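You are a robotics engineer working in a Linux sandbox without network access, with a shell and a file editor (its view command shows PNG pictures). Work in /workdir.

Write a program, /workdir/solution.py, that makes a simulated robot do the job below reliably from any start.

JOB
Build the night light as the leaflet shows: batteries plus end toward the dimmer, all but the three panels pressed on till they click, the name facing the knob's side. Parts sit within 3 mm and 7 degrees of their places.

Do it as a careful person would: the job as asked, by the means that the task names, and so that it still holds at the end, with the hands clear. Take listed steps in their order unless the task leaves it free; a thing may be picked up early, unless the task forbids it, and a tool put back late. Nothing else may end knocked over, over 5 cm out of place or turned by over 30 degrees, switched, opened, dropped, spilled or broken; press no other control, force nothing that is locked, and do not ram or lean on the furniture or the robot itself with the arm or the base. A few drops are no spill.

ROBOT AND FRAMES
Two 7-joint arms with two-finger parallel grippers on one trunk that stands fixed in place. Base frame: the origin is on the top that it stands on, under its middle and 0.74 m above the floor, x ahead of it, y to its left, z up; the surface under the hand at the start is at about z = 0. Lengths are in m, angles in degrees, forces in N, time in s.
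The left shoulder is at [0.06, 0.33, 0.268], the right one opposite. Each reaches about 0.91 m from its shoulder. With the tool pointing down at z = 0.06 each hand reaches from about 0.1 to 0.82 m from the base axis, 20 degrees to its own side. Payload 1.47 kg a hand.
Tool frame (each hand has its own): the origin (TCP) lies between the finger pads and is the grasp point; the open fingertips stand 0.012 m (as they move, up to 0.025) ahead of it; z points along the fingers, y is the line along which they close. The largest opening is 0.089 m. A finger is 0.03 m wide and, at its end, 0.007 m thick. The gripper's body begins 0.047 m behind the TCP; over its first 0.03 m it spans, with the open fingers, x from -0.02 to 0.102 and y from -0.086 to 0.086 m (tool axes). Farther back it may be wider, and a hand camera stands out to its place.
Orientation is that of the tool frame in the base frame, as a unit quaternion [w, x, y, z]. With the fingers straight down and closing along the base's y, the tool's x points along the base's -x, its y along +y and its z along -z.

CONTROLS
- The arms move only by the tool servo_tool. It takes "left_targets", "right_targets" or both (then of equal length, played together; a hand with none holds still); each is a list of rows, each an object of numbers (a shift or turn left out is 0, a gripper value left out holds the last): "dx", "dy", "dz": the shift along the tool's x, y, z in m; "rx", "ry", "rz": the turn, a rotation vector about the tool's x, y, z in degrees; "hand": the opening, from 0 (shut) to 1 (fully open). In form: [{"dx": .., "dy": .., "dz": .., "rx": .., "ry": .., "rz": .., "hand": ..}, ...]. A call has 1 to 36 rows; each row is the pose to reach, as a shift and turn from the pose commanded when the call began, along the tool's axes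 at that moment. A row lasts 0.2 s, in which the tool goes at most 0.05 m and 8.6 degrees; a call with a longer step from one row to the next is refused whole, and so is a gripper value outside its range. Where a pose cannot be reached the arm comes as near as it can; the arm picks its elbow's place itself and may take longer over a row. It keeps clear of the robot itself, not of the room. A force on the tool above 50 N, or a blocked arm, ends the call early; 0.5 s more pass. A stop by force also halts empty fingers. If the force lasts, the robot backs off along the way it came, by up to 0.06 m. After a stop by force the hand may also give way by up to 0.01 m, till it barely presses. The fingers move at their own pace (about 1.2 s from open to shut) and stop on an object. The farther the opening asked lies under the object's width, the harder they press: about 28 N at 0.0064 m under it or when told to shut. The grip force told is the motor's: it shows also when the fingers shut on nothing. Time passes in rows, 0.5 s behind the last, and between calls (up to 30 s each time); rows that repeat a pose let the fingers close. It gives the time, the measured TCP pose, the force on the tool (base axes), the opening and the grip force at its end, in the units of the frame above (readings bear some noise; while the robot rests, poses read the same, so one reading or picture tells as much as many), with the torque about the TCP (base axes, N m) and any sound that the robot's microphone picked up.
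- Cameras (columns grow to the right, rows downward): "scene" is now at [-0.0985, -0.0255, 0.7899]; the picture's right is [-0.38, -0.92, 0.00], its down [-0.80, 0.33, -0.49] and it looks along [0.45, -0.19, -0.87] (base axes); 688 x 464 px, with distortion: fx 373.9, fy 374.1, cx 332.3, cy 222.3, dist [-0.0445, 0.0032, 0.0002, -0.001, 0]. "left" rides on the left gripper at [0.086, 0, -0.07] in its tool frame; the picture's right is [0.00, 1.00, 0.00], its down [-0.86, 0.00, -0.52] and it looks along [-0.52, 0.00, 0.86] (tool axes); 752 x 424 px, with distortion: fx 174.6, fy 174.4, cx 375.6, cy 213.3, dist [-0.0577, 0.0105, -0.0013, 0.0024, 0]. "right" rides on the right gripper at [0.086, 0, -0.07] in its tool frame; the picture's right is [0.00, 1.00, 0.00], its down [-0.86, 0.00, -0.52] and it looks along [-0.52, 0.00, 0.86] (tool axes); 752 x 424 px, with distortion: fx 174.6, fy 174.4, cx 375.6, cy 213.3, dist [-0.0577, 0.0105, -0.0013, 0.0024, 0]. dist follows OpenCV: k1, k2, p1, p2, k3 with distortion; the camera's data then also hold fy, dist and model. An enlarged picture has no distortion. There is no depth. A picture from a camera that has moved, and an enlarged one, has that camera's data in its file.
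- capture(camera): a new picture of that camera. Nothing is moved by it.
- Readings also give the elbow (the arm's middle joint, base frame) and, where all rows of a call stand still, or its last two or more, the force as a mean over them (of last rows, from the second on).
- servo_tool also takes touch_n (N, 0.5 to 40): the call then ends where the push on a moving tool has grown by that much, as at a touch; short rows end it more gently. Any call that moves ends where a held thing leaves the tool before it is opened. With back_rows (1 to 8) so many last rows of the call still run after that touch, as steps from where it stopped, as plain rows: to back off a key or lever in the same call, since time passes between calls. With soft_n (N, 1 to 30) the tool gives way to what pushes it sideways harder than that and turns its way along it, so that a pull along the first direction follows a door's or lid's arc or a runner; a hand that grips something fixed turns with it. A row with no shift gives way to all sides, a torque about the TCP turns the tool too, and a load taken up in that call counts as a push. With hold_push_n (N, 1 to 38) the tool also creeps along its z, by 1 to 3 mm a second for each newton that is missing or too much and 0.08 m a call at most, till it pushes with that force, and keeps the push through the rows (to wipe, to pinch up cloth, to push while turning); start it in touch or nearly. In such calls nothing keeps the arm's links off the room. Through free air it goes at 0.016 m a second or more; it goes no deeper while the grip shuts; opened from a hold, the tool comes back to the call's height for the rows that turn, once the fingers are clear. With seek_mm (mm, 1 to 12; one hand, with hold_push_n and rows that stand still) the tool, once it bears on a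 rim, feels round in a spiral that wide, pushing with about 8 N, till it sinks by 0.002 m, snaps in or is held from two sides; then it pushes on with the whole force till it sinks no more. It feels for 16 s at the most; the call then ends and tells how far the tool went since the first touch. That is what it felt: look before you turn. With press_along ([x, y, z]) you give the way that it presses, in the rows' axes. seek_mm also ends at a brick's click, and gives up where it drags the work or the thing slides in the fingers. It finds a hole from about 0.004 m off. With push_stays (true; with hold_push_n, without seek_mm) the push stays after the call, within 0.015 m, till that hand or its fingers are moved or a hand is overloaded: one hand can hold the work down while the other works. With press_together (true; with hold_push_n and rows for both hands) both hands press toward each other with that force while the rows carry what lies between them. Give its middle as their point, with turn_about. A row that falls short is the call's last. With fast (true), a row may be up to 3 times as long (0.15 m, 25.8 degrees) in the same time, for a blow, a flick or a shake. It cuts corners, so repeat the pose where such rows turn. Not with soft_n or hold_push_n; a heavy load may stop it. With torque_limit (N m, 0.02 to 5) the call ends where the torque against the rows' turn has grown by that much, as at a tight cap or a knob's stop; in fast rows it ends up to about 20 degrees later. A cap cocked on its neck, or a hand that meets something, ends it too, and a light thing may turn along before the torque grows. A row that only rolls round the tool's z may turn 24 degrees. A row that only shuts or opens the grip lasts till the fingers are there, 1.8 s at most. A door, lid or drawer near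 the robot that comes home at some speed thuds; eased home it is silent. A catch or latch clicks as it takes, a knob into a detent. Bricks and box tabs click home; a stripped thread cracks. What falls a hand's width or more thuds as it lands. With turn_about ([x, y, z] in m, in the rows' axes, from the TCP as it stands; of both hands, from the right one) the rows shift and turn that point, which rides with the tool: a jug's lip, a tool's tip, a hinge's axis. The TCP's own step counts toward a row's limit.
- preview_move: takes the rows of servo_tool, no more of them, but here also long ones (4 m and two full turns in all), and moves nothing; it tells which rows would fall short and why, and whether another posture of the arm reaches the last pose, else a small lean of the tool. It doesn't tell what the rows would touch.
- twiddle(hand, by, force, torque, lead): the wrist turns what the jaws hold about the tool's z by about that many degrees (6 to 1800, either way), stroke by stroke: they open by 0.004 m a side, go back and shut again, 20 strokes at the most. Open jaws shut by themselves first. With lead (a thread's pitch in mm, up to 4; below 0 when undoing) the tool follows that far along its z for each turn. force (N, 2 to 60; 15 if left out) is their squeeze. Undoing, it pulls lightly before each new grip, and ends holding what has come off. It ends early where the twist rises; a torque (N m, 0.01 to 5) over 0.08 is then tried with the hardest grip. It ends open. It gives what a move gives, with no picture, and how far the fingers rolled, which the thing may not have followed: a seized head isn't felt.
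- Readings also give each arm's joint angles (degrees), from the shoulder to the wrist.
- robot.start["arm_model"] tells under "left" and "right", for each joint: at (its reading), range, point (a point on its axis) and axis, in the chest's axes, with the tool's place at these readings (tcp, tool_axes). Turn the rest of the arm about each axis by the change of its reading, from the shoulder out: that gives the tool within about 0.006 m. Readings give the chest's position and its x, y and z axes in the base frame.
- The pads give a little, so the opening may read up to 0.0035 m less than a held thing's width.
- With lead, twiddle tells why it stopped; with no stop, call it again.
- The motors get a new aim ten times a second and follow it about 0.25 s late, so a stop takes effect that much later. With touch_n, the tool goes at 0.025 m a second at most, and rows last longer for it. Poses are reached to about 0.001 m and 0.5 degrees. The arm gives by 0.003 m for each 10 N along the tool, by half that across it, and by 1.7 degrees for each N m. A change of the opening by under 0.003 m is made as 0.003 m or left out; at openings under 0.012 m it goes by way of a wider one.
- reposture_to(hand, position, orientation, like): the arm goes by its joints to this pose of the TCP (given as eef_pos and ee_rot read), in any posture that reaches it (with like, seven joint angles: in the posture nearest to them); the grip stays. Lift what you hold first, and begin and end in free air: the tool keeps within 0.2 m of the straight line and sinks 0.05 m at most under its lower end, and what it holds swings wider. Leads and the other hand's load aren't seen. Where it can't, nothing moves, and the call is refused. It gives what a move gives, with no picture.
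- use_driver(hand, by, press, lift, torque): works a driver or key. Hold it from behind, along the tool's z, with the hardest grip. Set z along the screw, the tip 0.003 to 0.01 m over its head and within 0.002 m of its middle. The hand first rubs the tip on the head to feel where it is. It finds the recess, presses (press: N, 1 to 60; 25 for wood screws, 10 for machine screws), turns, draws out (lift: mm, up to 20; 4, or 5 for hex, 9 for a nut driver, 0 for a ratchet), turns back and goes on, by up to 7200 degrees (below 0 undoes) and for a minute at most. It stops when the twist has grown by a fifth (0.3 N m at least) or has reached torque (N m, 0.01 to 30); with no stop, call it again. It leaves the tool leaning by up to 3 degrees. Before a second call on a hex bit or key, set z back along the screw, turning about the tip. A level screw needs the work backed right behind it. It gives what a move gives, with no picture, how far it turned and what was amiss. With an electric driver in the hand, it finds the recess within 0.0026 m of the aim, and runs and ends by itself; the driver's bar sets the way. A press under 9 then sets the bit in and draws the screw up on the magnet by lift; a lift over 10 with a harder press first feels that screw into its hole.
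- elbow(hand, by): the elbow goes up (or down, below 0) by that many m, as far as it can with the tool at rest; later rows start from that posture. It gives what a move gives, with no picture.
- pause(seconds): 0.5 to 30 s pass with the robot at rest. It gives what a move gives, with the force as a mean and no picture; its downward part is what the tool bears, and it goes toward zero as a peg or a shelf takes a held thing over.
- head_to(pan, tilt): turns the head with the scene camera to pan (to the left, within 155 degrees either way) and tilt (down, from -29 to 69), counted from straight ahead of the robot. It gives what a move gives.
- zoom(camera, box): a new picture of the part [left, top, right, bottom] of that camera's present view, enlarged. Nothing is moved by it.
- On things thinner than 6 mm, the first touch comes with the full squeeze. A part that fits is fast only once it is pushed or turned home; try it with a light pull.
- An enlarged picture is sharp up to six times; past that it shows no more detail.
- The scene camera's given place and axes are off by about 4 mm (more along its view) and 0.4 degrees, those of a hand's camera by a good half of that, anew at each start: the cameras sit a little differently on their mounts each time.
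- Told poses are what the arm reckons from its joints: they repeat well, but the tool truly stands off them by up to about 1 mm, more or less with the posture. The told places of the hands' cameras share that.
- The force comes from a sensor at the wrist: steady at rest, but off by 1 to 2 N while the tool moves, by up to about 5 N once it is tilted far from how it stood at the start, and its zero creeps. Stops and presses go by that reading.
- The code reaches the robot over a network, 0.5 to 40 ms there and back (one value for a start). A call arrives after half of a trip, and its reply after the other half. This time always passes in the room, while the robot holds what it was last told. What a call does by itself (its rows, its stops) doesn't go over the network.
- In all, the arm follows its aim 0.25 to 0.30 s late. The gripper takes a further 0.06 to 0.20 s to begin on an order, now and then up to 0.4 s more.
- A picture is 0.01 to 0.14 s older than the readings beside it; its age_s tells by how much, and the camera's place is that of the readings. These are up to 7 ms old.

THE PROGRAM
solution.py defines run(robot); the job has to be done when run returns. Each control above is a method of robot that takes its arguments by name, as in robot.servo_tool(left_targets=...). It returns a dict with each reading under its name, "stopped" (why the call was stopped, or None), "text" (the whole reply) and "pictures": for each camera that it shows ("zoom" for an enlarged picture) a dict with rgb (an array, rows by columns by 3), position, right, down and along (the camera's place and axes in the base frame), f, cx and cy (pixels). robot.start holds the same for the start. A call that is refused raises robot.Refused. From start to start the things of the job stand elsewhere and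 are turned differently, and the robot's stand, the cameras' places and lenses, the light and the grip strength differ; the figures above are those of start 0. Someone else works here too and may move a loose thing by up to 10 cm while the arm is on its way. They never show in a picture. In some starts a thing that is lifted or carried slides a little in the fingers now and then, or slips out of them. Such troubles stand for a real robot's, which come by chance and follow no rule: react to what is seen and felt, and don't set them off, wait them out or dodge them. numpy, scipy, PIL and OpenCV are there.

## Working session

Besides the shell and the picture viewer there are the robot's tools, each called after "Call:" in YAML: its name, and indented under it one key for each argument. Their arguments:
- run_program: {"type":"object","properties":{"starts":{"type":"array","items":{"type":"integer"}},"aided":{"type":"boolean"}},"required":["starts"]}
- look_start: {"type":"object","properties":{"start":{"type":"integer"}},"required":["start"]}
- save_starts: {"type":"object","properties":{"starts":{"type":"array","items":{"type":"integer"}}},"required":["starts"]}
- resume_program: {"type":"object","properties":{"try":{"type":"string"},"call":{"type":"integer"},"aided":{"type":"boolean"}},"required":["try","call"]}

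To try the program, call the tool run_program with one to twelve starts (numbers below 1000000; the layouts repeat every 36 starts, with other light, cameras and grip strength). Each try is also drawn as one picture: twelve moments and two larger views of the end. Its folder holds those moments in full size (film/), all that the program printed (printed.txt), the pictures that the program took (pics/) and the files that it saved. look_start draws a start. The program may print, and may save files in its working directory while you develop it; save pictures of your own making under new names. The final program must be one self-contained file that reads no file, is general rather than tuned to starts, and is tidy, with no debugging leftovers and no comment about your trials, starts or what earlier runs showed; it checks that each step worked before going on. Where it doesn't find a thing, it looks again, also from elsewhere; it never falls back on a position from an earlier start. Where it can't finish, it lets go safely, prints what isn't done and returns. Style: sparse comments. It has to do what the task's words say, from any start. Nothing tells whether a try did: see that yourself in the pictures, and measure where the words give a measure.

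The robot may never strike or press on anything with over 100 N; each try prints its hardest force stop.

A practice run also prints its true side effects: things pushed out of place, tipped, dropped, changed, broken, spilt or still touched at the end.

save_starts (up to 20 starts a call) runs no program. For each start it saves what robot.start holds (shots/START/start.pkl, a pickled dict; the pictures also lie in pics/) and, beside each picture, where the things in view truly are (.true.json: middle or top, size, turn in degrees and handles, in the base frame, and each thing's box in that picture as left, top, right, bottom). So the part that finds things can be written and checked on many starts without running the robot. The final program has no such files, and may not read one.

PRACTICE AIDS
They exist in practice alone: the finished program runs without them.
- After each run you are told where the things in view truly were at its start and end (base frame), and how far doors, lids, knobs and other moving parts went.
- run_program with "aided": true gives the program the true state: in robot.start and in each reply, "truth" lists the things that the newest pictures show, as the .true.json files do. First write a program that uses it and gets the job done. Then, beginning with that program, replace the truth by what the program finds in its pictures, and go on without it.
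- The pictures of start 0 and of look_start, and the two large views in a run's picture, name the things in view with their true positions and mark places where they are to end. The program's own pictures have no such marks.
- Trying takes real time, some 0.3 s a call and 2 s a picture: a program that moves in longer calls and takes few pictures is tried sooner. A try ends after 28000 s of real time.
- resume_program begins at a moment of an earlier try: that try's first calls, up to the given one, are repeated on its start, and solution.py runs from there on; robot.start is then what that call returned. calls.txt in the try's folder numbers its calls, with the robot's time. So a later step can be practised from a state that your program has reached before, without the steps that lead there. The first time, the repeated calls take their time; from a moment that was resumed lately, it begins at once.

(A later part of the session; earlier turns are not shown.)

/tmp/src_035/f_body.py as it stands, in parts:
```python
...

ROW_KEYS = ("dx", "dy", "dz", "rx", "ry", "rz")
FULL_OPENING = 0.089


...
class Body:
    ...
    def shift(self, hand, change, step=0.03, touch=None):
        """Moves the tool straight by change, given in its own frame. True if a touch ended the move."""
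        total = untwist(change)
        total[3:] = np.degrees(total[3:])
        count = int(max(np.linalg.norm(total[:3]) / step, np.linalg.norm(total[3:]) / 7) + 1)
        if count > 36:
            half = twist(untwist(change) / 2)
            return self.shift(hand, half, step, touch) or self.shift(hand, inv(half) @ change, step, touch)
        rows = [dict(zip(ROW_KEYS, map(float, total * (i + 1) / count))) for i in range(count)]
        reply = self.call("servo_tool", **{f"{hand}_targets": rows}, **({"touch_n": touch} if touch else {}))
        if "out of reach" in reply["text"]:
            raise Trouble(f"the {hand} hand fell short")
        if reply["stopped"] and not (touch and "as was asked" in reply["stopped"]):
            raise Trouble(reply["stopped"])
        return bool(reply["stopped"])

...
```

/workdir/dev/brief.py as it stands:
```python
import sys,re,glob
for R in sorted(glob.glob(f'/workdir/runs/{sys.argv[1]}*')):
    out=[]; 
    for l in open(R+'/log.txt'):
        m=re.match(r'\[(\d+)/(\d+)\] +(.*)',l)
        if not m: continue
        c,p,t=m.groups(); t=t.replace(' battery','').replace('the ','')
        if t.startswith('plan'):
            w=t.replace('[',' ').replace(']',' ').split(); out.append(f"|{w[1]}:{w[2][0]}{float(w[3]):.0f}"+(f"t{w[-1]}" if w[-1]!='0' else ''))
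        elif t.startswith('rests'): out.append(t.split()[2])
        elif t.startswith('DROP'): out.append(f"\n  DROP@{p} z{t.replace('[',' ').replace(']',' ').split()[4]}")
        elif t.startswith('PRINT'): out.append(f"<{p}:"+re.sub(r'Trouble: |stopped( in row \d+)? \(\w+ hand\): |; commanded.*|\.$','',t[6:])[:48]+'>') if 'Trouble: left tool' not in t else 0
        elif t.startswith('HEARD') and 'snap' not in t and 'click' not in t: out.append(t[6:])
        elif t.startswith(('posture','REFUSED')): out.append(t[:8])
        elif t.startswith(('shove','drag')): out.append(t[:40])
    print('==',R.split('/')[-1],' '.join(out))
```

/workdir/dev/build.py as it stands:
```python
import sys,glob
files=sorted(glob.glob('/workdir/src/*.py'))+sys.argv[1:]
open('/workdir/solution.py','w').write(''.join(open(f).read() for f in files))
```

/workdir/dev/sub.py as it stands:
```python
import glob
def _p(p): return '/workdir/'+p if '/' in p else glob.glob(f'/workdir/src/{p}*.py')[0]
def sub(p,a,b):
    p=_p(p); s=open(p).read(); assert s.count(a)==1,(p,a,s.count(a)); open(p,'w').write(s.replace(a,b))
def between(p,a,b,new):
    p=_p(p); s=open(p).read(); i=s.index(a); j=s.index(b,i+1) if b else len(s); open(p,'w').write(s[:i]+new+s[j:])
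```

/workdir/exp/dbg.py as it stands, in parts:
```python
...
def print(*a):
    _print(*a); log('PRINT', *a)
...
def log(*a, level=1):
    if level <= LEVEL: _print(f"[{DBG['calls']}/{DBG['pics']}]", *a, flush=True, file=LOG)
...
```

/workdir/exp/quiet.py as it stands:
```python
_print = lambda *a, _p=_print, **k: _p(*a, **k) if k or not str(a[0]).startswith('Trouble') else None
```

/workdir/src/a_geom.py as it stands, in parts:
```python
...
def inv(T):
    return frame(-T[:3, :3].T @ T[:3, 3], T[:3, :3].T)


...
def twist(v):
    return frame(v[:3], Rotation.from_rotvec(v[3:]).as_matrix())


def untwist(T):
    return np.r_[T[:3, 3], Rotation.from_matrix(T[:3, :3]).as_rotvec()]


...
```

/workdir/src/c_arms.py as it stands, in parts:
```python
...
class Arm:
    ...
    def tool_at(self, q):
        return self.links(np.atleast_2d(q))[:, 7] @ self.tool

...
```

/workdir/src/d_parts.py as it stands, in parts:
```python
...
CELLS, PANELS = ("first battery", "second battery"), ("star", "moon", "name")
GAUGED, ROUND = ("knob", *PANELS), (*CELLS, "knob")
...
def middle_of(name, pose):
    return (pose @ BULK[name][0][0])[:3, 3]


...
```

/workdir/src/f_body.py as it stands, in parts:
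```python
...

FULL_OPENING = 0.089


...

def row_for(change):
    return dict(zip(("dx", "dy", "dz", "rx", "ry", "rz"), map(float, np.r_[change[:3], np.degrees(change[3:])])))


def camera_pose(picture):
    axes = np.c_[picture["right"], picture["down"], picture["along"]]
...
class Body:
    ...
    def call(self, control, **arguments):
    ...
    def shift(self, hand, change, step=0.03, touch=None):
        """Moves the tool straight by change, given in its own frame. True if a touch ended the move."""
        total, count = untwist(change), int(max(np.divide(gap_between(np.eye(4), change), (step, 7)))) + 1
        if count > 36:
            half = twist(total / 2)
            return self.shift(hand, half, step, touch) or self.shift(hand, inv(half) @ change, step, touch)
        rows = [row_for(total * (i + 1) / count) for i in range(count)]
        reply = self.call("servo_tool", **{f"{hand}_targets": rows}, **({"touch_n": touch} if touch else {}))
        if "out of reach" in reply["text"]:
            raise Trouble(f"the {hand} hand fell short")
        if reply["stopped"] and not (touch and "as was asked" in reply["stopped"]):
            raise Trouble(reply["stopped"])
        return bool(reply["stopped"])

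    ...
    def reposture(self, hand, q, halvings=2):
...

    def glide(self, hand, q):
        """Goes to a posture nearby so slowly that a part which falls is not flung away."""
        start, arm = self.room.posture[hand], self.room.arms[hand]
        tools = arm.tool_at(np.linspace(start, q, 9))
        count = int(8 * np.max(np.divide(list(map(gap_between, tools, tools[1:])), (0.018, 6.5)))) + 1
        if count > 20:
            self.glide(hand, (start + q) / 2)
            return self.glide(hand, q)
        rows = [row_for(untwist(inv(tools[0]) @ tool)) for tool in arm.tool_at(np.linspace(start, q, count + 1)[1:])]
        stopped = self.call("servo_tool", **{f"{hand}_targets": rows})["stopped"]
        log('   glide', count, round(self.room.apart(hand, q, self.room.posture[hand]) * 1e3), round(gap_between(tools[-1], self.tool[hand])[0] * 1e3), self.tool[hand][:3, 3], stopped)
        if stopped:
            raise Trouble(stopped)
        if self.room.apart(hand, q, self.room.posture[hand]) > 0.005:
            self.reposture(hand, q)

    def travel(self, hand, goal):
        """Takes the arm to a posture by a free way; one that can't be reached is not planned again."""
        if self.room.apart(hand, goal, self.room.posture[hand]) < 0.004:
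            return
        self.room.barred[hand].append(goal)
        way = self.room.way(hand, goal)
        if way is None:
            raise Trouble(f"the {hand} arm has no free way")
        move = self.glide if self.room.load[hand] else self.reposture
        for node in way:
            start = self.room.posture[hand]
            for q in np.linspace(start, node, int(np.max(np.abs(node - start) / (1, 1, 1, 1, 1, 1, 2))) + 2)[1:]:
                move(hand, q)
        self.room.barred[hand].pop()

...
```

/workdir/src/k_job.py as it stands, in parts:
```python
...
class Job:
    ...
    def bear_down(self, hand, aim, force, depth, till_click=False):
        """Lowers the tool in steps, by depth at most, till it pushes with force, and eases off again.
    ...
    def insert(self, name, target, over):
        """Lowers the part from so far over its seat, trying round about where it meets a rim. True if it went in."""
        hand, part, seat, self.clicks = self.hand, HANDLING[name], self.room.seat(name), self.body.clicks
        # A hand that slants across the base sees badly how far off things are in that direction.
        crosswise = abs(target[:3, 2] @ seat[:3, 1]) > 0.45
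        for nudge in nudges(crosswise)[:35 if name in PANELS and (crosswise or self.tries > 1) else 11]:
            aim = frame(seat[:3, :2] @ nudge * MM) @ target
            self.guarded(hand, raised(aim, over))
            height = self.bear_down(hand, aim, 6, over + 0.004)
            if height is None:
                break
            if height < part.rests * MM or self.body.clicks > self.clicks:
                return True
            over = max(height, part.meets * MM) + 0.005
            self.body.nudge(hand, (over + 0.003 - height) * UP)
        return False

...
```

```bash
cd /workdir; cp -r src /tmp/src_038; python3 dev/brief.py 038 | cut -c1-1100; grep -H "glide" runs/038_*/log.txt | awk '{print $4,$5,$3,$1}' | sed 's/runs.038_start//; s/.log.txt//' | sort -n | tail -14 | tr '\n' ';'; echo; grep -h glide runs/038_*/log.txt | awk '{print $5}' | sort -n | tail -5 | tr '\n' ' '; grep -h glide runs/038_*/log.txt | wc -l
```

```text
== 038_start10 |first:l16 6.7 -0.4 |second:l17 4.9 -0.2 |strip:l19 0.8 -0.2 |cover:r14t15 8.5 |cover:r10t15 0.4 -0.1 |knob:r9t30 REFUSED  REFUSED  0.3 0.3 -1.5 |star:l12t30 0.2 0.2 |moon:r16 -0.2 -0.0 |name:r13 16.4 0.0 <71:The night light is built>
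== 038_start119 |first:r19 7.0 -0.4 |second:r18 5.6 0.3 |strip:l20 1.0 0.3 |cover:r13 <33:cover is not seen well from near> |cover:r14 <35:cover lies differently> |cover:r16 1.4 -0.4 |knob:l14 -0.1 0.8 -0.6 |star:r19 0.1 11.1 0.2 |moon:r20 -0.1 -0.0 |name:r20 0.5 -0.2 <72:The night light is built>
== 038_start12 |first:l19 <14:held thing left tool> |first:l20 5.1 -0.1 |second:l15 thud <27:held thing left tool> |second:l15 4.3 0.1 |strip:l16 thud <40:held thing left tool> |strip:r-8t90 -0.4 |strip:l-9t45 <47:arm was blocked (forearm on something outside)> 1.4 |strip:l16 0.7 0.1 |cover:r3t15 <56:cover is not seen well from near> |cover:r3t15 <58:cover lies differently> |cover:r3t15 0.2 0.0 |knob:r8t30 -0.1 0.5 -1.3 |star:r12t15 0.2 0.2 |moon:r19 7.8 -0.1 |name:r14 0.1 -0.1 <95:The night light is built>
== 038_start200 |first:r19 <14:held thing left tool> |first:l19 4.8 0.6 |second:l19 thud <27:held thing left tool> |second:r-8t12 5.8 -0.2 |strip:l16 1.0 0.3 |cover:r13 1.3 -0.1 |knob:r14 0.4 0.3 -0.6 |star:r19 0.1 0.1 |moon:r18 6.7 0.0 |name:r19 0.3 0.1 <81:The night light is built>
== 038_start204 |first:l19 5.8 1.3 |second:l19 4.8 0.1 |strip:l20 0.9 0.0 |cover:r10t30 0.4 0.1 |knob:r14 0.1 0.5 -0.8 |star:r19 2.5 -0.1 |moon:r17 0.2 -0.2 |name:r18 7.4 0.1 <67:The night light is built>
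== 038_start24 |first:r19 4.2 -0.6 |second:r19 5.5 -0.4 |strip:r19 1.0 -0.3 |cover:r9t15 0.1 -0.3 |knob:r14 0.4 0.6 -0.9 |star:r19 2.4 -0.1 |moon:r19 <53:held thing left tool> |moon:r18 0.2 10.9 10.9 0.0 |name:r19 0.3 -0.1 <73:The night light is built>
== 038_start29 |first:r18 4.9 0.0 |second:r19 5.5 0.1 |strip:r19 1.2 0.1 |cover:r13t15 0.7 0.0 |knob:r14 0.6 0.4 -0.5 |star:r19 -0.1 -0.0 |moon:r19 0.1 0.1 |name:r19 0.1 -0.2 <68:The night light is built>
== 038_start3 |first:r19 4.9 -0.8 |second:r4t12 4.4 <21:left arm took another posture> -0.1 |strip:r1t15 0.4 -0.7 |cover:l19 <32:cover is not seen well from near> |cover:l19 <34:cover lies differently> |cover:r18 0.8 -0.8 |knob:r14 0.8 0.4 -1.3 |star:r19 -2.1 -0.3 |moon:r19 0.3 -0.1 |name:r19 0.7 0.1 <71:The night light is built>
== 038_start32 |first:l18 5.5 0.0 |second:l19 5.6 0.7 |strip:l19 1.1 0.5 |cover:l20 8.1 8.2 8.0 8.1 8.2 8.1 8.2 8.1 8.2 7.8 8.3 <35:cover has not gone in> -0.1 0.6 |knob:r14 <41:knob is not seen well from near> |knob:r14 <43:knob lies differently> |knob:r14 0.3 6.2 0.4 -0.3 |star:l19 -0.1 -0.0 |moon:l19 thud <60:held thing left tool> |moon:l-16t90 -0.2 |moon:l-4t35 thud <68:held thing left tool> |moon:l-8t35 0.3 -0.4 |name:r14t15 thud <82:held thing left tool> |name:r-19t45 thud, thud <91:held thing left tool> <94:name is not where it seemed to be> |name:r-18t55 <107:right arm has no free way> <108:right arm has no free way> -0.3 |name:l-16t35 1.2 <114:held thing left tool> |name:l20 <119:held thing left tool> |name:r-20t55 5.9 -4.2 <130:name has not gone in> -0.2 -4.8 <133:name has not gone in> 2.4 -4.7 |name:l19 -0.2 -0.2 <145:The night light is built>
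== 038_start7 |first:l15 4.7 0.7 |second:l6t12 3.5 <22:held thing left tool> |second:l16 4.0 1.0 |strip:l19 1.7 0.7 |cover:r5t30 0.9 0.7 |knob:l14 0.3 0.3 0.1 |star:r16 2.4 0.1 |moon:r18 -0.0 10.8 10.6 11.8 11.6 -0.0 |name:r18 -0.0 0.1 <73:The night light is built>
121 2 14 3:[163/26];125 1 11 12:[712/89];126 0 12 24:[445/59];130 0 11 24:[206/34];136 136 19 32:[550/60];137 1 11 12:[311/47];145 1 10 12:[714/89];154 1 12 24:[520/67];160 1 13 204:[473/61];162 1 10 24:[204/34];170 1 12 12:[271/45];188 186 17 12:[140/27];197 1 10 24:[202/34];219 1 11 10:[343/43];
34 72 79 136 186 225
```

```bash
cd /workdir; grep -B8 -A8 "was blocked" runs/038_start12/log.txt | grep -v "   down" | cut -c1-260 | head -30; echo; grep -h glide runs/038_*/log.txt | grep None | awk '{print $4}' | sort -n | awk '{a[NR]=$1} END{print NR, a[int(NR*.25)],a[int(NR*.5)],a[int(NR*.75)],a[int(NR*.9)],a[NR]}'; grep -h glide runs/038_*/log.txt | grep None | awk '$5>5' | cut -c1-100
```

```text
[283/45]    rests at -0.4 6.0
[287/45] plan strip left -9.3 [-26.97  -0.    28.7 ] 45
[302/47]    measure strip 0.95 325 [ 0.47  2.13  2.15  0.05 -0.2  -0.07]
[302/47]   near strip [396.1  17.4  78. ] 60.0 err [ 0.5 -0.3  0. ] 179.0 tilt 90
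[306/47]    grip 0.014
[308/47] set down strip 0 [0.4  0.06 0.  ]
[309/47]    glide 11 34 1 [ 0.43 -0.1   0.35] None
[311/47]    glide 11 137 1 [ 0.42 -0.02  0.29] None
[313/47] STOPPED servo_tool stopped in row 10 (left hand): the arm was blocked (forearm on something ou {'left': array([0.41, 0.04, 0.21])}
[313/47]    glide 12 101 72 [0.41 0.04 0.21] stopped in row 10 (left hand): the arm was blocked (forearm on something outside); the commanded pose is now the measured one
[313/47] PRINT Trouble: stopped in row 10 (left hand): the arm was blocked (forearm on something outside); the commanded pose is now the measured one.
[314/47] set down strip 0 [0.36 0.14 0.  ]
[315/47]    glide 12 5 1 [ 0.25 -0.07  0.24] None
[317/47]    glide 11 16 1 [ 0.08 -0.08  0.29] None
[319/47]    glide 12 90 1 [ 0.26 -0.01  0.19] None
[321/47]    glide 12 76 1 [0.39 0.14 0.16] None

218 8 25 59 96 219
```

```bash
cd /workdir; python3 - <<'E'
import re,glob,numpy as np
out=[]
for d in glob.glob('runs/038_*'):
    C={int(l.split()[0]):(float(l.split()[1]),l.split()[3]) for l in open(d+'/calls.txt')}
    for l in open(d+'/log.txt'):
        m=re.match(r'\[(\d+)/\d+\]\s+glide (\d+) (\d+) .*None',l)
        if m and C.get(int(m[1])+1,(0,0))[1]=='reposture_to' and int(m[3])>5:
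            n=int(m[1]); out.append((int(m[3]),round(C[n+1][0]-C[n][0],1),int(m[2]),round(C[n][0]-C[n-1][0],1)))
out.sort(); print(out[::6])
E
```

```text
[(6, 0.8, 1, 0.7), (6, 0.9, 15, 3.6), (8, 0.9, 8, 2.7), (9, 0.9, 13, 3.2), (10, 0.9, 13, 3.3), (11, 1.0, 10, 2.6), (12, 1.1, 13, 3.1), (15, 0.8, 18, 4.2), (16, 0.9, 16, 4.0), (18, 1.1, 14, 3.3), (22, 0.9, 11, 2.8), (25, 1.1, 10, 3.4), (28, 1.2, 12, 2.9), (30, 1.2, 16, 3.9), (33, 0.9, 13, 3.1), (34, 1.2, 16, 3.9), (37, 1.3, 16, 3.7), (39, 1.4, 18, 4.1), (45, 1.3, 12, 3.0), (52, 1.6, 7, 1.9), (56, 1.3, 4, 1.5), (62, 1.2, 12, 3.0), (68, 1.1, 14, 2.8), (76, 1.3, 12, 2.9), (86, 1.5, 12, 3.0), (91, 1.4, 15, 3.8), (103, 1.1, 15, 3.6), (121, 1.5, 14, 3.7), (154, 1.4, 12, 2.9)]
```

```bash
cd /workdir/dev; export PYTHONPATH=.:$PYTHONPATH OMP_NUM_THREADS=1; cat > /tmp/e14.py <<'E'
from sub import *
between('f_body','    def glide(self, hand, q):','    def travel(self, hand, goal):','''    def steps_to(self, hand, q):
        """The postures to stop at on the way to q. A load goes in short steps, so that it is not flung away if it falls."""
        start, load = self.room.posture[hand], self.room.load[hand]
        count = np.max(np.abs(q - start) / (1, 1, 1, 1, 1, 1, 2))
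        if load:
            path = [middle_of(load[0], tool @ load[1])[:2] for tool in self.room.arms[hand].tool_at(np.linspace(start, q, 9))]
            count = max(count, 8 * np.linalg.norm(np.diff(path, axis=0), axis=1).max() / (0.04 if load[0] in ROUND else 0.055))
        return np.linspace(start, q, int(count) + 2)[1:]

''')
between('f_body','        move = self.glide if','        self.room.barred[hand].pop()','''        for node in way:
            for q in self.steps_to(hand, node):
                self.reposture(hand, q)
''')
sub('f_body','''def row_for(change):
    return dict(zip(("dx", "dy", "dz", "rx", "ry", "rz"), map(float, np.r_[change[:3], np.degrees(change[3:])])))


''','')
sub('f_body','FULL_OPENING = 0.089\n','ROW_KEYS = ("dx", "dy", "dz", "rx", "ry", "rz")\nFULL_OPENING = 0.089\n')
between('f_body','        total, count = untwist(change)','        reply = self.call("servo_tool", **{f"{hand}_targets": rows}','''        total = untwist(change)
        total[3:] = np.degrees(total[3:])
        count = int(max(np.linalg.norm(total[:3]) / step, np.linalg.norm(total[3:]) / 7) + 1)
        if count > 36:
            half = twist(untwist(change) / 2)
            return self.shift(hand, half, step, touch) or self.shift(hand, inv(half) @ change, step, touch)
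        rows = [dict(zip(ROW_KEYS, map(float, total * (i + 1) / count))) for i in range(count)]
''')
E
python3 /tmp/e14.py; diff /tmp/src_035/f_body.py ../src/f_body.py; python3 mock.py 0 12 | cut -c1-200; cd ..; python3 dev/build.py exp/dbg.py exp/quiet.py; grep -v "   down\|recognise\|glide" runs/038_start32/log.txt | awk '/plan name right -20/,0' | cut -c1-150 | head -50
```

```text
93a94,102
>     def steps_to(self, hand, q):
>         """The postures to stop at on the way to q. A load goes in short steps, so that it is not flung away if it falls."""
>         start, load = self.room.posture[hand], self.room.load[hand]
>         count = np.max(np.abs(q - start) / (1, 1, 1, 1, 1, 1, 2))
>         if load:
>             path = [middle_of(load[0], tool @ load[1])[:2] for tool in self.room.arms[hand].tool_at(np.linspace(start, q, 9))]
>             count = max(count, 8 * np.linalg.norm(np.diff(path, axis=0), axis=1).max() / (0.04 if load[0] in ROUND else 0.055))
>         return np.linspace(start, q, int(count) + 2)[1:]
> 
103,104c112
<             start = self.room.posture[hand]
<             for q in np.linspace(start, node, int(np.max(np.abs(node - start) / (1, 1, 1, 1, 1, 1, 2))) + 2)[1:]:
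---
>             for q in self.steps_to(hand, node):
 0 fi:l18 se:l18 st:l20 co:r12 kn:l14 st:r16 mo:r20 na:r18 | 8 gap 10 calls 272 8s
12 fi:l18 se:l15 st:l16 co:r2/t15 aside130/130,66,v0.8 kn:r8/t30 st:r12/t15 mo:r19 na:r14 | 8 gap 8 calls 303 24s
```

```bash
cd /workdir; grep -v "   down\|recognise\|glide" runs/038_start32/log.txt | tail -62 | cut -c1-150 | head -52
```

```text
[970/119]    measure name 0.86 174 [ 1.6  -0.52  0.13 -0.37 -1.35 -0.24]
[970/119]   near name [437.9 253.7  32.4] -106.2 err [0.5 0.3 0.2] -0.2 tilt 5
[974/119]    grip 0.004
[976/119] STOPPED servo_tool stopped in row 3 (left hand): the held thing left the tool; the commanded p {'left': array([0.43, 0.26, 0.24])}
[976/119] PRINT Trouble: stopped in row 3 (left hand): the held thing left the tool; the commanded pose is now the measured one.
[992/122]   made name [395.5 273.1   2. ] -111.7 err [-0.   1.5  0. ] 0.3 tilt 90
[1005/125]   made name [394.7 273.4   2. ] -111.6 err [0.1 0.7 0. ] 0.4 tilt 90
[1005/125] plan name right -19.7 [-0.   20.16 53.2 ] 55
[1017/127]    measure name 0.92 202 [-0.42  1.78 -0.62  0.95  0.02  0.79]
[1017/127]   near name [395.5 273.5   2. ] -111.6 err [-0.2  1.3  0. ] 0.4 tilt 90
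[1021/127]    grip 0.0719
[1025/128]    load name 0.65/61 [-0.06  0.2  -0.38 -0.21 -0.04 -0.4 ]
[1025/128]   load name [395.4 273.2 141.9] -111.5 err [0.5 0.5 0.1] 0.5 tilt 90
[1034/129]   spot cover [425.4 258.7   8. ] -106.1 err [0.1 0.4 0. ] -0.1 tilt 0
[1034/129]    measure cover 1.0 176 [ 0.03 -0.02 -0.37 -0.08  0.06  0.03]
[1037/130]    load name 0.83/70 [-0.   -0.25  0.03  0.27 -0.    0.32]
[1037/130]   load name [437.2 253.9  67.9] 73.4 err [ 0.1 -0.2  0.9] -0.6 tilt 0
[1037/130]    measure cover 1.0 233 [-0.15  0.45 -0.03 -0.28  0.09  0.07]
[1037/130]   close cover [425.8 258.7   8. ] -106.0 err [0.  0.9 0. ] 0.0 tilt 0
[1044/130]    rests at 5.9 3.3
[1060/130]    rests at -4.2 0.1
[1060/130] PRINT Trouble: the name has not gone in.
[1064/131]    load name 0.41/41 [ 0.01  0.2  -0.12 -0.24  0.   -0.18]
[1064/131]   load name [437.8 254.9 134.6] 74.3 err [-0.  -0.8 -5.4] 0.3 tilt 1
[1070/132]   spot cover [425.4 258.7   8. ] -106.1 err [0.2 0.5 0. ] -0.1 tilt 0
[1070/132]    measure cover 1.0 173 [ 0.02 -0.03 -0.21 -0.11  0.05  0.03]
[1073/133]    load name 0.40/39 [ 0.   -0.02 -0.04  0.1  -0.   -0.15]
[1073/133]   load name [438.7 254.8  68.3] 74.0 err [ 0.1 -0.8 -5.7] -0.0 tilt 1
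[1073/133]    measure cover 0.98 230 [ 0.15  0.51 -0.05 -0.31  0.1   0.03]
[1073/133]   close cover [425.8 258.4   8. ] -106.0 err [0.3 1.  0. ] -0.0 tilt 0
[1083/133]    rests at -0.2 2.5
[1099/133]    rests at -4.8 0.1
[1099/133] PRINT Trouble: the name has not gone in.
[1103/134]    load name 0.45/44 [ 0.01  0.11 -0.08 -0.1   0.   -0.14]
[1103/134]   load name [437.8 254.5 135.7] 74.0 err [-0.  -0.9 -5.3] 0.0 tilt 1
[1110/135]   spot cover [425.5 258.6   8. ] -106.0 err [0.3 0.6 0. ] 0.0 tilt 0
[1110/135]    measure cover 0.99 170 [ 0.03 -0.02 -0.36 -0.07  0.06  0.04]
[1113/136]    load name 0.46/45 [ 0.   -0.01 -0.05  0.04  0.   -0.06]
[1113/136]   load name [438.  254.6  67.4] 73.8 err [ 0.1 -0.9 -2.6] -0.2 tilt 1
[1113/136]    measure cover 0.98 230 [-0.28  0.42 -0.11 -0.24  0.16 -0.05]
[1113/136]   close cover [426.  258.7   8. ] -106.0 err [-0.  1.  0.] -0.0 tilt 0
[1122/136]    rests at 2.4 2.6
[1138/136]    rests at -4.7 2.9
[1142/136] plan name left 19.0 [  0.     0.   102.65] 0
[1155/138]    measure name 0.95 196 [-0.98  1.25 -0.1   0.05  0.15 -0.01]
[1155/138]   near name [437.  254.5  31.9] 74.0 err [-0.3 -0.2 -0.1] -0.0 tilt 0
[1159/138]    grip 0.004
[1163/139]    load name 1.00/85 [-0.   -0.1  -0.02  0.03 -0.   -0.14]
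[1163/139]   load name [437.2 254.2 136. ] 74.5 err [0.3 0.1 0. ] 0.5 tilt 0
[1170/140]   spot cover [424.9 258.2   8. ] -106.1 err [0.8 0.2 0. ] -0.1 tilt 0
[1170/140]    measure cover 1.0 192 [ 0.   -0.    0.47  0.01  0.02 -0.  ]
[1173/141]    load name 1.00/90 [-0.    0.13 -0.    0.   -0.    0.15]
```

```bash
cd /workdir/dev; export PYTHONPATH=.:$PYTHONPATH; python3 - <<'E'
from sub import *
sub('k_job','height = self.bear_down(hand, aim, 6, over + 0.004)','height = self.bear_down(hand, aim, 6, over + (0.009 if name in PANELS else 0.004))')
E
cd ..; python3 dev/build.py exp/dbg.py exp/quiet.py
```

```text
(no output)
```

Call:
run_program:
  starts: [12,32,207,204,200,126,127,128,129,130]
  aided: true

```text
start 12: the program ran to its end; ended at 685 s after 614 calls; force stops 0; side effects: none; picture: runs/039_start12/film.png
truly, at the start (base frame, m): night light base middle [0.124, -0.172, 0.026], turned -88.0 degrees; yellow moon panel middle [0.311, -0.351, 0.046], turned -109.0 degrees; blue name panel middle [0.28, -0.441, 0.06], turned -109.0 degrees; pink star panel middle [0.336, -0.281, 0.046], turned -109.0 degrees; battery middle [0.226, 0.019, 0.013], turned -91.0 degrees; battery middle [0.276, 0.018, 0.013], turned -91.0 degrees; white light strip middle [0.431, 0.153, 0.007], turned 72.0 degrees; wooden cover middle [0.303, -0.143, 0.018], turned -169.0 degrees; dimmer knob middle [0.148, 0.145, 0.009], turned 163.0 degrees; leaflet middle [0.591, -0.218, 0.133], turned -90.0 degrees; panel stand middle [0.305, -0.37, 0.009], turned -109.0 degrees; battery board middle [0.25, 0.018, 0.005], turned -91.0 degrees
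truly, at the end (base frame, m): night light base middle [0.123, -0.17, 0.026], turned -89.0 degrees; yellow moon panel middle [0.135, -0.106, 0.073], turned -88.0 degrees; blue name panel middle [0.137, -0.17, 0.087], turned -89.0 degrees; pink star panel middle [0.138, -0.233, 0.073], turned -89.0 degrees; battery middle [0.112, -0.172, 0.024], turned -88.0 degrees; battery middle [0.111, -0.11, 0.024], turned -88.0 degrees; white light strip middle [0.136, -0.169, 0.024], turned -88.0 degrees; wooden cover middle [0.123, -0.17, 0.026], turned -89.0 degrees; dimmer knob middle [0.114, -0.238, 0.053], turned -133.0 degrees
The night light is built.

start 32: the program ran to its end; ended at 658 s after 588 calls; force stops 0; side effects: none; picture: runs/039_start32/film.png
truly, at the start (base frame, m): night light base middle [0.426, 0.262, 0.026], turned -107.0 degrees; yellow moon panel middle [0.426, -0.232, 0.046], turned -103.0 degrees; blue name panel middle [0.405, -0.325, 0.06], turned -103.0 degrees; pink star panel middle [0.443, -0.159, 0.046], turned -103.0 degrees; battery middle [0.234, 0.085, 0.013], turned -98.0 degrees; battery middle [0.283, 0.078, 0.013], turned -98.0 degrees; white light strip middle [0.402, 0.053, 0.007], turned 41.0 degrees; wooden cover middle [0.194, -0.095, 0.018], turned 65.0 degrees; dimmer knob middle [0.266, 0.167, 0.009], turned 83.0 degrees; leaflet middle [0.634, 0.017, 0.133], turned -87.0 degrees; panel stand middle [0.422, -0.252, 0.009], turned -103.0 degrees; battery board middle [0.258, 0.082, 0.005], turned -98.0 degrees
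truly, at the end (base frame, m): night light base middle [0.426, 0.261, 0.026], turned -106.0 degrees; yellow moon panel middle [0.456, 0.318, 0.073], turned -106.0 degrees; blue name panel middle [0.438, 0.257, 0.087], turned -106.0 degrees; pink star panel middle [0.42, 0.196, 0.073], turned -107.0 degrees; battery middle [0.432, 0.321, 0.024], turned -107.0 degrees; battery middle [0.415, 0.262, 0.025], turned -106.0 degrees; white light strip middle [0.438, 0.257, 0.024], turned 74.0 degrees; wooden cover middle [0.426, 0.261, 0.026], turned -106.0 degrees; dimmer knob middle [0.396, 0.198, 0.053], turned 67.0 degrees
The night light is built.

start 207: the program ran to its end; ended at 680 s after 596 calls; force stops 0; side effects: none; picture: runs/039_start207/film.png
truly, at the start (base frame, m): night light base middle [0.247, -0.062, 0.026], turned 77.0 degrees; yellow moon panel middle [0.471, -0.206, 0.046], turned -84.0 degrees; blue name panel middle [0.48, -0.3, 0.06], turned -84.0 degrees; pink star panel middle [0.464, -0.131, 0.046], turned -84.0 degrees; battery middle [0.114, 0.121, 0.013], turned -76.0 degrees; battery middle [0.162, 0.133, 0.013], turned -76.0 degrees; white light strip middle [0.392, 0.267, 0.007], turned 42.0 degrees; wooden cover middle [0.24, -0.252, 0.018], turned -6.0 degrees; dimmer knob middle [0.188, 0.361, 0.009], turned 169.0 degrees; leaflet middle [0.605, 0.138, 0.133], turned -87.0 degrees; panel stand middle [0.473, -0.225, 0.009], turned -84.0 degrees; battery board middle [0.137, 0.127, 0.005], turned -76.0 degrees; stock carton middle [0.65, 0.59, 0.04], turned -97.0 degrees
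truly, at the end (base frame, m): night light base middle [0.247, -0.063, 0.026], turned 77.0 degrees; yellow moon panel middle [0.219, -0.123, 0.073], turned 77.0 degrees; blue name panel middle [0.234, -0.059, 0.087], turned 77.0 degrees; pink star panel middle [0.248, 0.002, 0.073], turned 77.0 degrees; white light strip middle [0.234, -0.06, 0.024], turned 77.0 degrees; wooden cover middle [0.247, -0.063, 0.026], turned 77.0 degrees; dimmer knob middle [0.273, 0.001, 0.053], turned -91.0 degrees
The night light is built.

start 204: the program ran to its end; ended at 989 s after 800 calls; force stops 0; side effects: none; picture: runs/039_start204/film.png
truly, at the start (base frame, m): night light base middle [0.265, -0.146, 0.026], turned 104.0 degrees; yellow moon panel middle [0.438, -0.426, 0.046], turned -108.0 degrees; blue name panel middle [0.409, -0.517, 0.06], turned -108.0 degrees; pink star panel middle [0.461, -0.355, 0.046], turned -108.0 degrees; battery middle [0.25, 0.022, 0.013], turned -95.0 degrees; battery middle [0.3, 0.018, 0.013], turned -95.0 degrees; white light strip middle [0.399, -0.075, 0.007], turned 78.0 degrees; wooden cover middle [0.19, -0.393, 0.018], turned -82.0 degrees; dimmer knob middle [0.372, 0.035, 0.009], turned 131.0 degrees; battery board middle [0.274, 0.02, 0.005], turned -95.0 degrees; panel stand middle [0.432, -0.445, 0.009], turned -108.0 degrees; leaflet middle [0.625, -0.275, 0.133], turned -88.0 degrees
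truly, at the end (base frame, m): night light base middle [0.265, -0.146, 0.026], turned 104.0 degrees; yellow moon panel middle [0.267, -0.211, 0.073], turned 104.0 degrees; blue name panel middle [0.252, -0.15, 0.087], turned 104.0 degrees; pink star panel middle [0.237, -0.088, 0.073], turned 104.0 degrees; battery middle [0.275, -0.142, 0.024], turned 105.0 degrees; battery middle [0.29, -0.202, 0.024], turned 104.0 degrees; white light strip middle [0.252, -0.149, 0.024], turned 104.0 degrees; wooden cover middle [0.265, -0.146, 0.026], turned 104.0 degrees; dimmer knob middle [0.259, -0.078, 0.053], turned -67.0 degrees
The night light is built.

start 200: the program ran to its end; ended at 674 s after 608 calls; force stops 0; side effects: none; picture: runs/039_start200/film.png
truly, at the start (base frame, m): night light base middle [0.411, -0.155, 0.026], turned 125.0 degrees; yellow moon panel middle [0.428, -0.426, 0.046], turned -80.0 degrees; blue name panel middle [0.445, -0.519, 0.06], turned -80.0 degrees; pink star panel middle [0.415, -0.352, 0.046], turned -80.0 degrees; battery middle [0.165, 0.047, 0.013], turned -111.0 degrees; battery middle [0.212, 0.029, 0.013], turned -111.0 degrees; white light strip middle [0.164, -0.216, 0.007], turned 109.0 degrees; wooden cover middle [0.23, -0.459, 0.018], turned 24.0 degrees; dimmer knob middle [0.379, 0.091, 0.009], turned 158.0 degrees; panel stand middle [0.432, -0.445, 0.009], turned -80.0 degrees; leaflet middle [0.627, -0.213, 0.133], turned -85.0 degrees; battery board middle [0.187, 0.038, 0.005], turned -111.0 degrees; pillar candle middle [0.65, -0.75, 0.055], turned -83.0 degrees
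truly, at the end (base frame, m): night light base middle [0.41, -0.153, 0.026], turned 125.0 degrees; yellow moon panel middle [0.434, -0.214, 0.073], turned 125.0 degrees; blue name panel middle [0.399, -0.16, 0.087], turned 125.0 degrees; pink star panel middle [0.362, -0.109, 0.073], turned 125.0 degrees; battery middle [0.417, -0.145, 0.024], turned 126.0 degrees; battery middle [0.453, -0.196, 0.024], turned 125.0 degrees; white light strip middle [0.399, -0.161, 0.024], turned 125.0 degrees; wooden cover middle [0.41, -0.153, 0.026], turned 125.0 degrees; dimmer knob middle [0.379, -0.091, 0.053], turned 163.0 degrees
The night light is built.

start 126: the program ran to its end; ended at 669 s after 572 calls; force stops 0; side effects: none; picture: runs/039_start126/film.png
truly, at the start (base frame, m): night light base middle [0.28, -0.075, 0.026], turned -8.0 degrees; yellow moon panel middle [0.353, -0.304, 0.046], turned -89.0 degrees; blue name panel middle [0.355, -0.399, 0.06], turned -89.0 degrees; pink star panel middle [0.352, -0.229, 0.046], turned -89.0 degrees; battery middle [0.146, 0.079, 0.013], turned -64.0 degrees; battery middle [0.191, 0.101, 0.013], turned -64.0 degrees; white light strip middle [0.233, 0.249, 0.007], turned 158.0 degrees; wooden cover middle [0.025, -0.189, 0.018], turned -176.0 degrees; dimmer knob middle [0.275, 0.131, 0.009], turned 110.0 degrees; leaflet middle [0.508, 0.0, 0.133], turned -92.0 degrees; panel stand middle [0.354, -0.324, 0.009], turned -89.0 degrees; battery board middle [0.167, 0.089, 0.005], turned -64.0 degrees; pillar candle middle [0.55, -0.65, 0.055], turned -83.0 degrees
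truly, at the end (base frame, m): night light base middle [0.279, -0.076, 0.026], turned -8.0 degrees; yellow moon panel middle [0.218, -0.054, 0.073], turned -8.0 degrees; blue name panel middle [0.281, -0.063, 0.087], turned -8.0 degrees; pink star panel middle [0.344, -0.071, 0.073], turned -7.0 degrees; battery middle [0.218, -0.079, 0.024], turned -8.0 degrees; battery middle [0.28, -0.087, 0.024], turned -8.0 degrees; white light strip middle [0.281, -0.063, 0.024], turned 172.0 degrees; wooden cover middle [0.279, -0.076, 0.026], turned -8.0 degrees; dimmer knob middle [0.345, -0.096, 0.053], turned 77.0 degrees
The night light is built.

start 127: the program ran to its end; ended at 680 s after 601 calls; force stops 0; side effects: none; picture: runs/039_start127/film.png
truly, at the start (base frame, m): night light base middle [0.378, 0.093, 0.026], turned -92.0 degrees; yellow moon panel middle [0.351, -0.235, 0.046], turned -104.0 degrees; blue name panel middle [0.328, -0.327, 0.06], turned -104.0 degrees; pink star panel middle [0.37, -0.163, 0.046], turned -104.0 degrees; battery middle [0.118, 0.143, 0.013], turned -93.0 degrees; battery middle [0.168, 0.14, 0.013], turned -93.0 degrees; white light strip middle [0.202, 0.459, 0.007], turned 158.0 degrees; wooden cover middle [0.219, -0.047, 0.018], turned -97.0 degrees; dimmer knob middle [0.244, 0.252, 0.009], turned 164.0 degrees; leaflet middle [0.548, 0.064, 0.133], turned -93.0 degrees; stock carton middle [0.65, 0.59, 0.04], turned -97.0 degrees; panel stand middle [0.346, -0.255, 0.009], turned -104.0 degrees
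truly, at the end (base frame, m): night light base middle [0.378, 0.093, 0.026], turned -92.0 degrees; yellow moon panel middle [0.393, 0.156, 0.073], turned -91.0 degrees; blue name panel middle [0.391, 0.093, 0.087], turned -92.0 degrees; pink star panel middle [0.389, 0.028, 0.073], turned -92.0 degrees; white light strip middle [0.391, 0.092, 0.024], turned -92.0 degrees; wooden cover middle [0.378, 0.093, 0.026], turned -92.0 degrees; dimmer knob middle [0.365, 0.025, 0.053], turned 100.0 degrees
The night light is built.

start 128: the program ran to its end; ended at 680 s after 589 calls; force stops 0; side effects: none; picture: runs/039_start128/film.png
truly, at the start (base frame, m): night light base middle [0.411, -0.155, 0.026], turned 125.0 degrees; yellow moon panel middle [0.428, -0.426, 0.046], turned -80.0 degrees; blue name panel middle [0.445, -0.519, 0.06], turned -80.0 degrees; pink star panel middle [0.415, -0.352, 0.046], turned -80.0 degrees; battery middle [0.165, 0.047, 0.013], turned -111.0 degrees; battery middle [0.212, 0.029, 0.013], turned -111.0 degrees; white light strip middle [0.164, -0.216, 0.007], turned 109.0 degrees; wooden cover middle [0.23, -0.459, 0.018], turned 24.0 degrees; dimmer knob middle [0.379, 0.091, 0.009], turned 158.0 degrees; panel stand middle [0.432, -0.445, 0.009], turned -80.0 degrees; leaflet middle [0.627, -0.213, 0.133], turned -85.0 degrees; battery board middle [0.187, 0.038, 0.005], turned -111.0 degrees
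truly, at the end (base frame, m): night light base middle [0.41, -0.155, 0.026], turned 125.0 degrees; yellow moon panel middle [0.436, -0.214, 0.073], turned 125.0 degrees; blue name panel middle [0.4, -0.163, 0.087], turned 125.0 degrees; pink star panel middle [0.363, -0.11, 0.073], turned 125.0 degrees; battery middle [0.418, -0.147, 0.025], turned 125.0 degrees; battery middle [0.454, -0.198, 0.024], turned 125.0 degrees; white light strip middle [0.4, -0.162, 0.024], turned 125.0 degrees; wooden cover middle [0.41, -0.155, 0.026], turned 125.0 degrees; dimmer knob middle [0.38, -0.093, 0.053], turned -78.0 degrees
The night light is built.

start 129: the program ran to its end; ended at 677 s after 581 calls; force stops 0; side effects: none; picture: runs/039_start129/film.png
truly, at the start (base frame, m): night light base middle [0.263, -0.172, 0.026], turned -178.0 degrees; yellow moon panel middle [0.401, -0.437, 0.046], turned -92.0 degrees; blue name panel middle [0.397, -0.532, 0.06], turned -92.0 degrees; pink star panel middle [0.404, -0.362, 0.046], turned -92.0 degrees; battery middle [0.335, -0.032, 0.013], turned -61.0 degrees; battery middle [0.379, -0.008, 0.013], turned -61.0 degrees; white light strip middle [0.178, 0.181, 0.007], turned 137.0 degrees; wooden cover middle [0.243, -0.395, 0.018], turned -134.0 degrees; dimmer knob middle [0.202, 0.074, 0.009], turned -123.0 degrees; leaflet middle [0.608, -0.202, 0.133], turned -99.0 degrees; battery board middle [0.356, -0.02, 0.005], turned -61.0 degrees; panel stand middle [0.4, -0.457, 0.009], turned -92.0 degrees
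truly, at the end (base frame, m): night light base middle [0.262, -0.173, 0.026], turned -178.0 degrees; yellow moon panel middle [0.326, -0.184, 0.073], turned -178.0 degrees; blue name panel middle [0.263, -0.186, 0.087], turned -178.0 degrees; pink star panel middle [0.199, -0.189, 0.073], turned -178.0 degrees; battery middle [0.26, -0.162, 0.025], turned -178.0 degrees; battery middle [0.322, -0.16, 0.024], turned -178.0 degrees; wooden cover middle [0.262, -0.173, 0.026], turned -178.0 degrees; dimmer knob middle [0.194, -0.165, 0.053], turned -146.0 degrees
The night light is built.

start 130: the program ran to its end; ended at 685 s after 591 calls; force stops 0; side effects: none; picture: runs/039_start130/film.png
truly, at the start (base frame, m): night light base middle [0.257, -0.136, 0.026], turned 125.0 degrees; yellow moon panel middle [0.411, -0.255, 0.046], turned -95.0 degrees; blue name panel middle [0.403, -0.349, 0.06], turned -95.0 degrees; pink star panel middle [0.417, -0.18, 0.046], turned -95.0 degrees; battery middle [0.197, 0.038, 0.013], turned -60.0 degrees; battery middle [0.24, 0.063, 0.013], turned -60.0 degrees; white light strip middle [0.36, 0.069, 0.007], turned -68.0 degrees; wooden cover middle [0.213, -0.415, 0.018], turned 39.0 degrees; dimmer knob middle [0.258, 0.266, 0.009], turned -65.0 degrees; leaflet middle [0.599, -0.142, 0.133], turned -97.0 degrees; panel stand middle [0.409, -0.274, 0.009], turned -95.0 degrees; battery board middle [0.217, 0.05, 0.005], turned -60.0 degrees
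truly, at the end (base frame, m): night light base middle [0.256, -0.136, 0.026], turned 125.0 degrees; yellow moon panel middle [0.281, -0.195, 0.073], turned 125.0 degrees; blue name panel middle [0.245, -0.143, 0.087], turned 125.0 degrees; pink star panel middle [0.208, -0.091, 0.073], turned 125.0 degrees; battery middle [0.263, -0.128, 0.024], turned 125.0 degrees; white light strip middle [0.245, -0.143, 0.024], turned -55.0 degrees; wooden cover middle [0.256, -0.136, 0.026], turned 125.0 degrees; dimmer knob middle [0.226, -0.074, 0.053], turned 62.0 degrees
The night light is built.
```

```bash
cd /workdir; cp -r src /tmp/src_039; python3 dev/brief.py 039 | cut -c1-900; grep -h "OTHER\|REFUSED" runs/039_*/log.txt | cut -c1-250
```

```text
== 039_start12 |first:l19 5.6 0.0 |second:l15 4.9 0.0 |strip:l16 0.3 0.2 |cover:r3t15 0.0 0.1 |knob:r8t30 2.5 -0.1 -1.6 |star:r12t15 2.3 11.1 11.2 11.3 11.4 0.0 |moon:r19 0.3 -0.2 |name:r14 0.1 0.4 <67:The night light is built>
== 039_start126 |first:r19 5.4 -0.1 |second:r19 4.4 -0.1 |strip:r19 1.0 0.1 |cover:l12 1.5 0.3 |knob:l14 0.9 0.4 -0.4 |star:l19 -0.1 0.2 |moon:r20 0.3 0.1 |name:r19 0.1 0.1 <71:The night light is built>
== 039_start127 |first:r19 5.4 0.2 |second:r20 3.7 -0.3 |strip:l11 1.3 0.3 |cover:l20 <35:cover is not seen well from near> |cover:l19 <37:cover lies differently> |cover:l19 0.8 -0.2 |knob:r14 -0.2 0.7 -1.2 |star:r19 0.1 -0.1 |moon:r19 0.2 -0.1 |name:r19 0.0 0.1 <74:The night light is built>
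== 039_start128 |first:r19 4.1 -0.4 |second:r20 4.6 1.2 |strip:l19 <26:strip is not seen well from near> |strip:l20 <28:strip lies differently> |strip:l20 0.5 -0.2 |cover:r13 2.1 -0.3 |knob:l14 0.4 0.5 -1.0 |star:r19 0.3 -0.1 |moon:r19 0.3 -0.2 |name:r19 0.3 0.0 <72:The night light is built>
== 039_start129 |first:r19 5.5 -0.1 |second:r19 2.2 1.1 |strip:r18 1.3 0.3 |cover:r12t15 0.5 0.4 |knob:l14 <38:knob is not seen well from near> |knob:l14 <40:knob lies differently> |knob:l14 -0.1 0.1 -0.4 |star:r15 13.3 0.0 |moon:r19 0.2 -0.2 |name:r19 0.5 0.1 <71:The night light is built>
== 039_start130 |first:r19 4.9 -0.4 |second:r19 5.3 -0.3 |strip:r19 0.9 -0.1 |cover:r10t15 <33:cover is not seen well from near> |cover:r11t15 <35:cover lies differently> |cover:r9t15 0.0 -0.1 |knob:r14 0.1 0.4 -0.6 |star:r19 -0.0 -0.0 |moon:r19 0.1 0.0 |name:r19 0.4 0.1 <75:The night light is built>
== 039_start200 |first:r19 4.4 -0.1 |second:r20 5.4 0.2 |strip:l19 1.0 0.3 |cover:r13 16.2 16.1 16.0 -0.1 0.1 |knob:r14 0.2 0.2 -0.5 |star:r19 0.2 11.2 11.1 -0.2 |moon:r19 0.2 0.0 |name:r19 0.4 0.1 <68:The night light is built>
== 039_start204 |first:l19 5.0 0.0 |second:l19 4.3 1.1 |strip:l20 0.7 -0.1 |cover:r9t30 thud <34:held thing left tool> |cover:r12t15 0.6 -0.1 |knob:r14 thud <46:held thing left tool> |knob:l-20t55 1.4 |knob:r-8t45 <56:right hand met something> |knob:l-6t45 0.7 |knob:r-8t45 3.3 6.4 6.1 6.3 7.1 7.2 6.7 7.3 7.3 7.3 0.3 -0.6 |star:r19 1.8 0.0 |moon:r17 0.1 0.0 |name:r18 9.5 -0.2 <89:The night light is built>
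== 039_start207 |first:r19 4.8 -0.2 |second:r19 4.8 -0.5 |strip:l18 1.2 0.2 |cover:r13 -0.3 -0.3 |knob:r12t15 0.2 0.7 -0.2 |star:l19 -0.1 -0.0 |moon:l19 0.3 -0.1 |name:r17 0.3 0.1 <69:The night light is built>
== 039_start32 |first:l19 5.7 0.1 |second:r19 4.6 0.7 |strip:l19 0.9 0.5 |cover:l20 1.5 0.7 |knob:r14 1.0 0.3 -0.4 |star:l19 16.4 -0.1 |moon:l19 0.1 11.2 -0.1 |name:r14t15 0.3 0.0 <67:The night light is built>
```

```bash
cd /workdir && ls && ls runs | tail -5 && python3 dev/final.py && wc -l solution.py && cp solution.py /tmp/final_040.py && head -60 solution.py
```

```text
dev
exp
pics
runs
shots
solution.py
src
start0
039_start130
039_start200
039_start204
039_start207
039_start32
unused top ['run']
unused methods []
unused attrs set()
2297 lines; longest [126, 127, 127, 127, 127, 128, 129, 129] over 130: 0
2297 solution.py
"""Builds the night light: batteries, light strip, cover, knob and three panels."""
import contextlib
import copy
import functools
import itertools
from collections import namedtuple

import cv2
import numpy as np
from scipy.sparse.csgraph import shortest_path
from scipy.spatial.distance import cdist
from scipy.spatial.transform import Rotation

MM = 0.001
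UP = np.array([0.0, 0.0, 1.0])


# ---------------------------------------------------------------- frames

def unit(v):
    return v / np.maximum(np.linalg.norm(v, axis=-1, keepdims=True), 1e-12)


def dots(a, b):
    return np.sum(a * b, -1)


def ramp(x, zero, one):
    return np.clip((x - zero) / (one - zero), 0, 1)


def frame(xyz=(0, 0, 0), rotation=None):
    T = np.eye(4)
    T[:3, 3] = xyz
    if rotation is not None:
        T[:3, :3] = rotation
    return T


def turn(axis, degrees):
    vector = np.eye(3)["xyz".index(axis)] * degrees
    return Rotation.from_rotvec(vector, degrees=True).as_matrix()


def flat(x, y, z=0.0, yaw=0.0):
    return frame((x, y, z), turn("z", yaw))


def inv(T):
    return frame(-T[:3, :3].T @ T[:3, 3], T[:3, :3].T)


def apply(T, points):
    return np.asarray(points, float) @ T[:3, :3].T + T[:3, 3]


def twist(v):
    return frame(v[:3], Rotation.from_rotvec(v[3:]).as_matrix())
```

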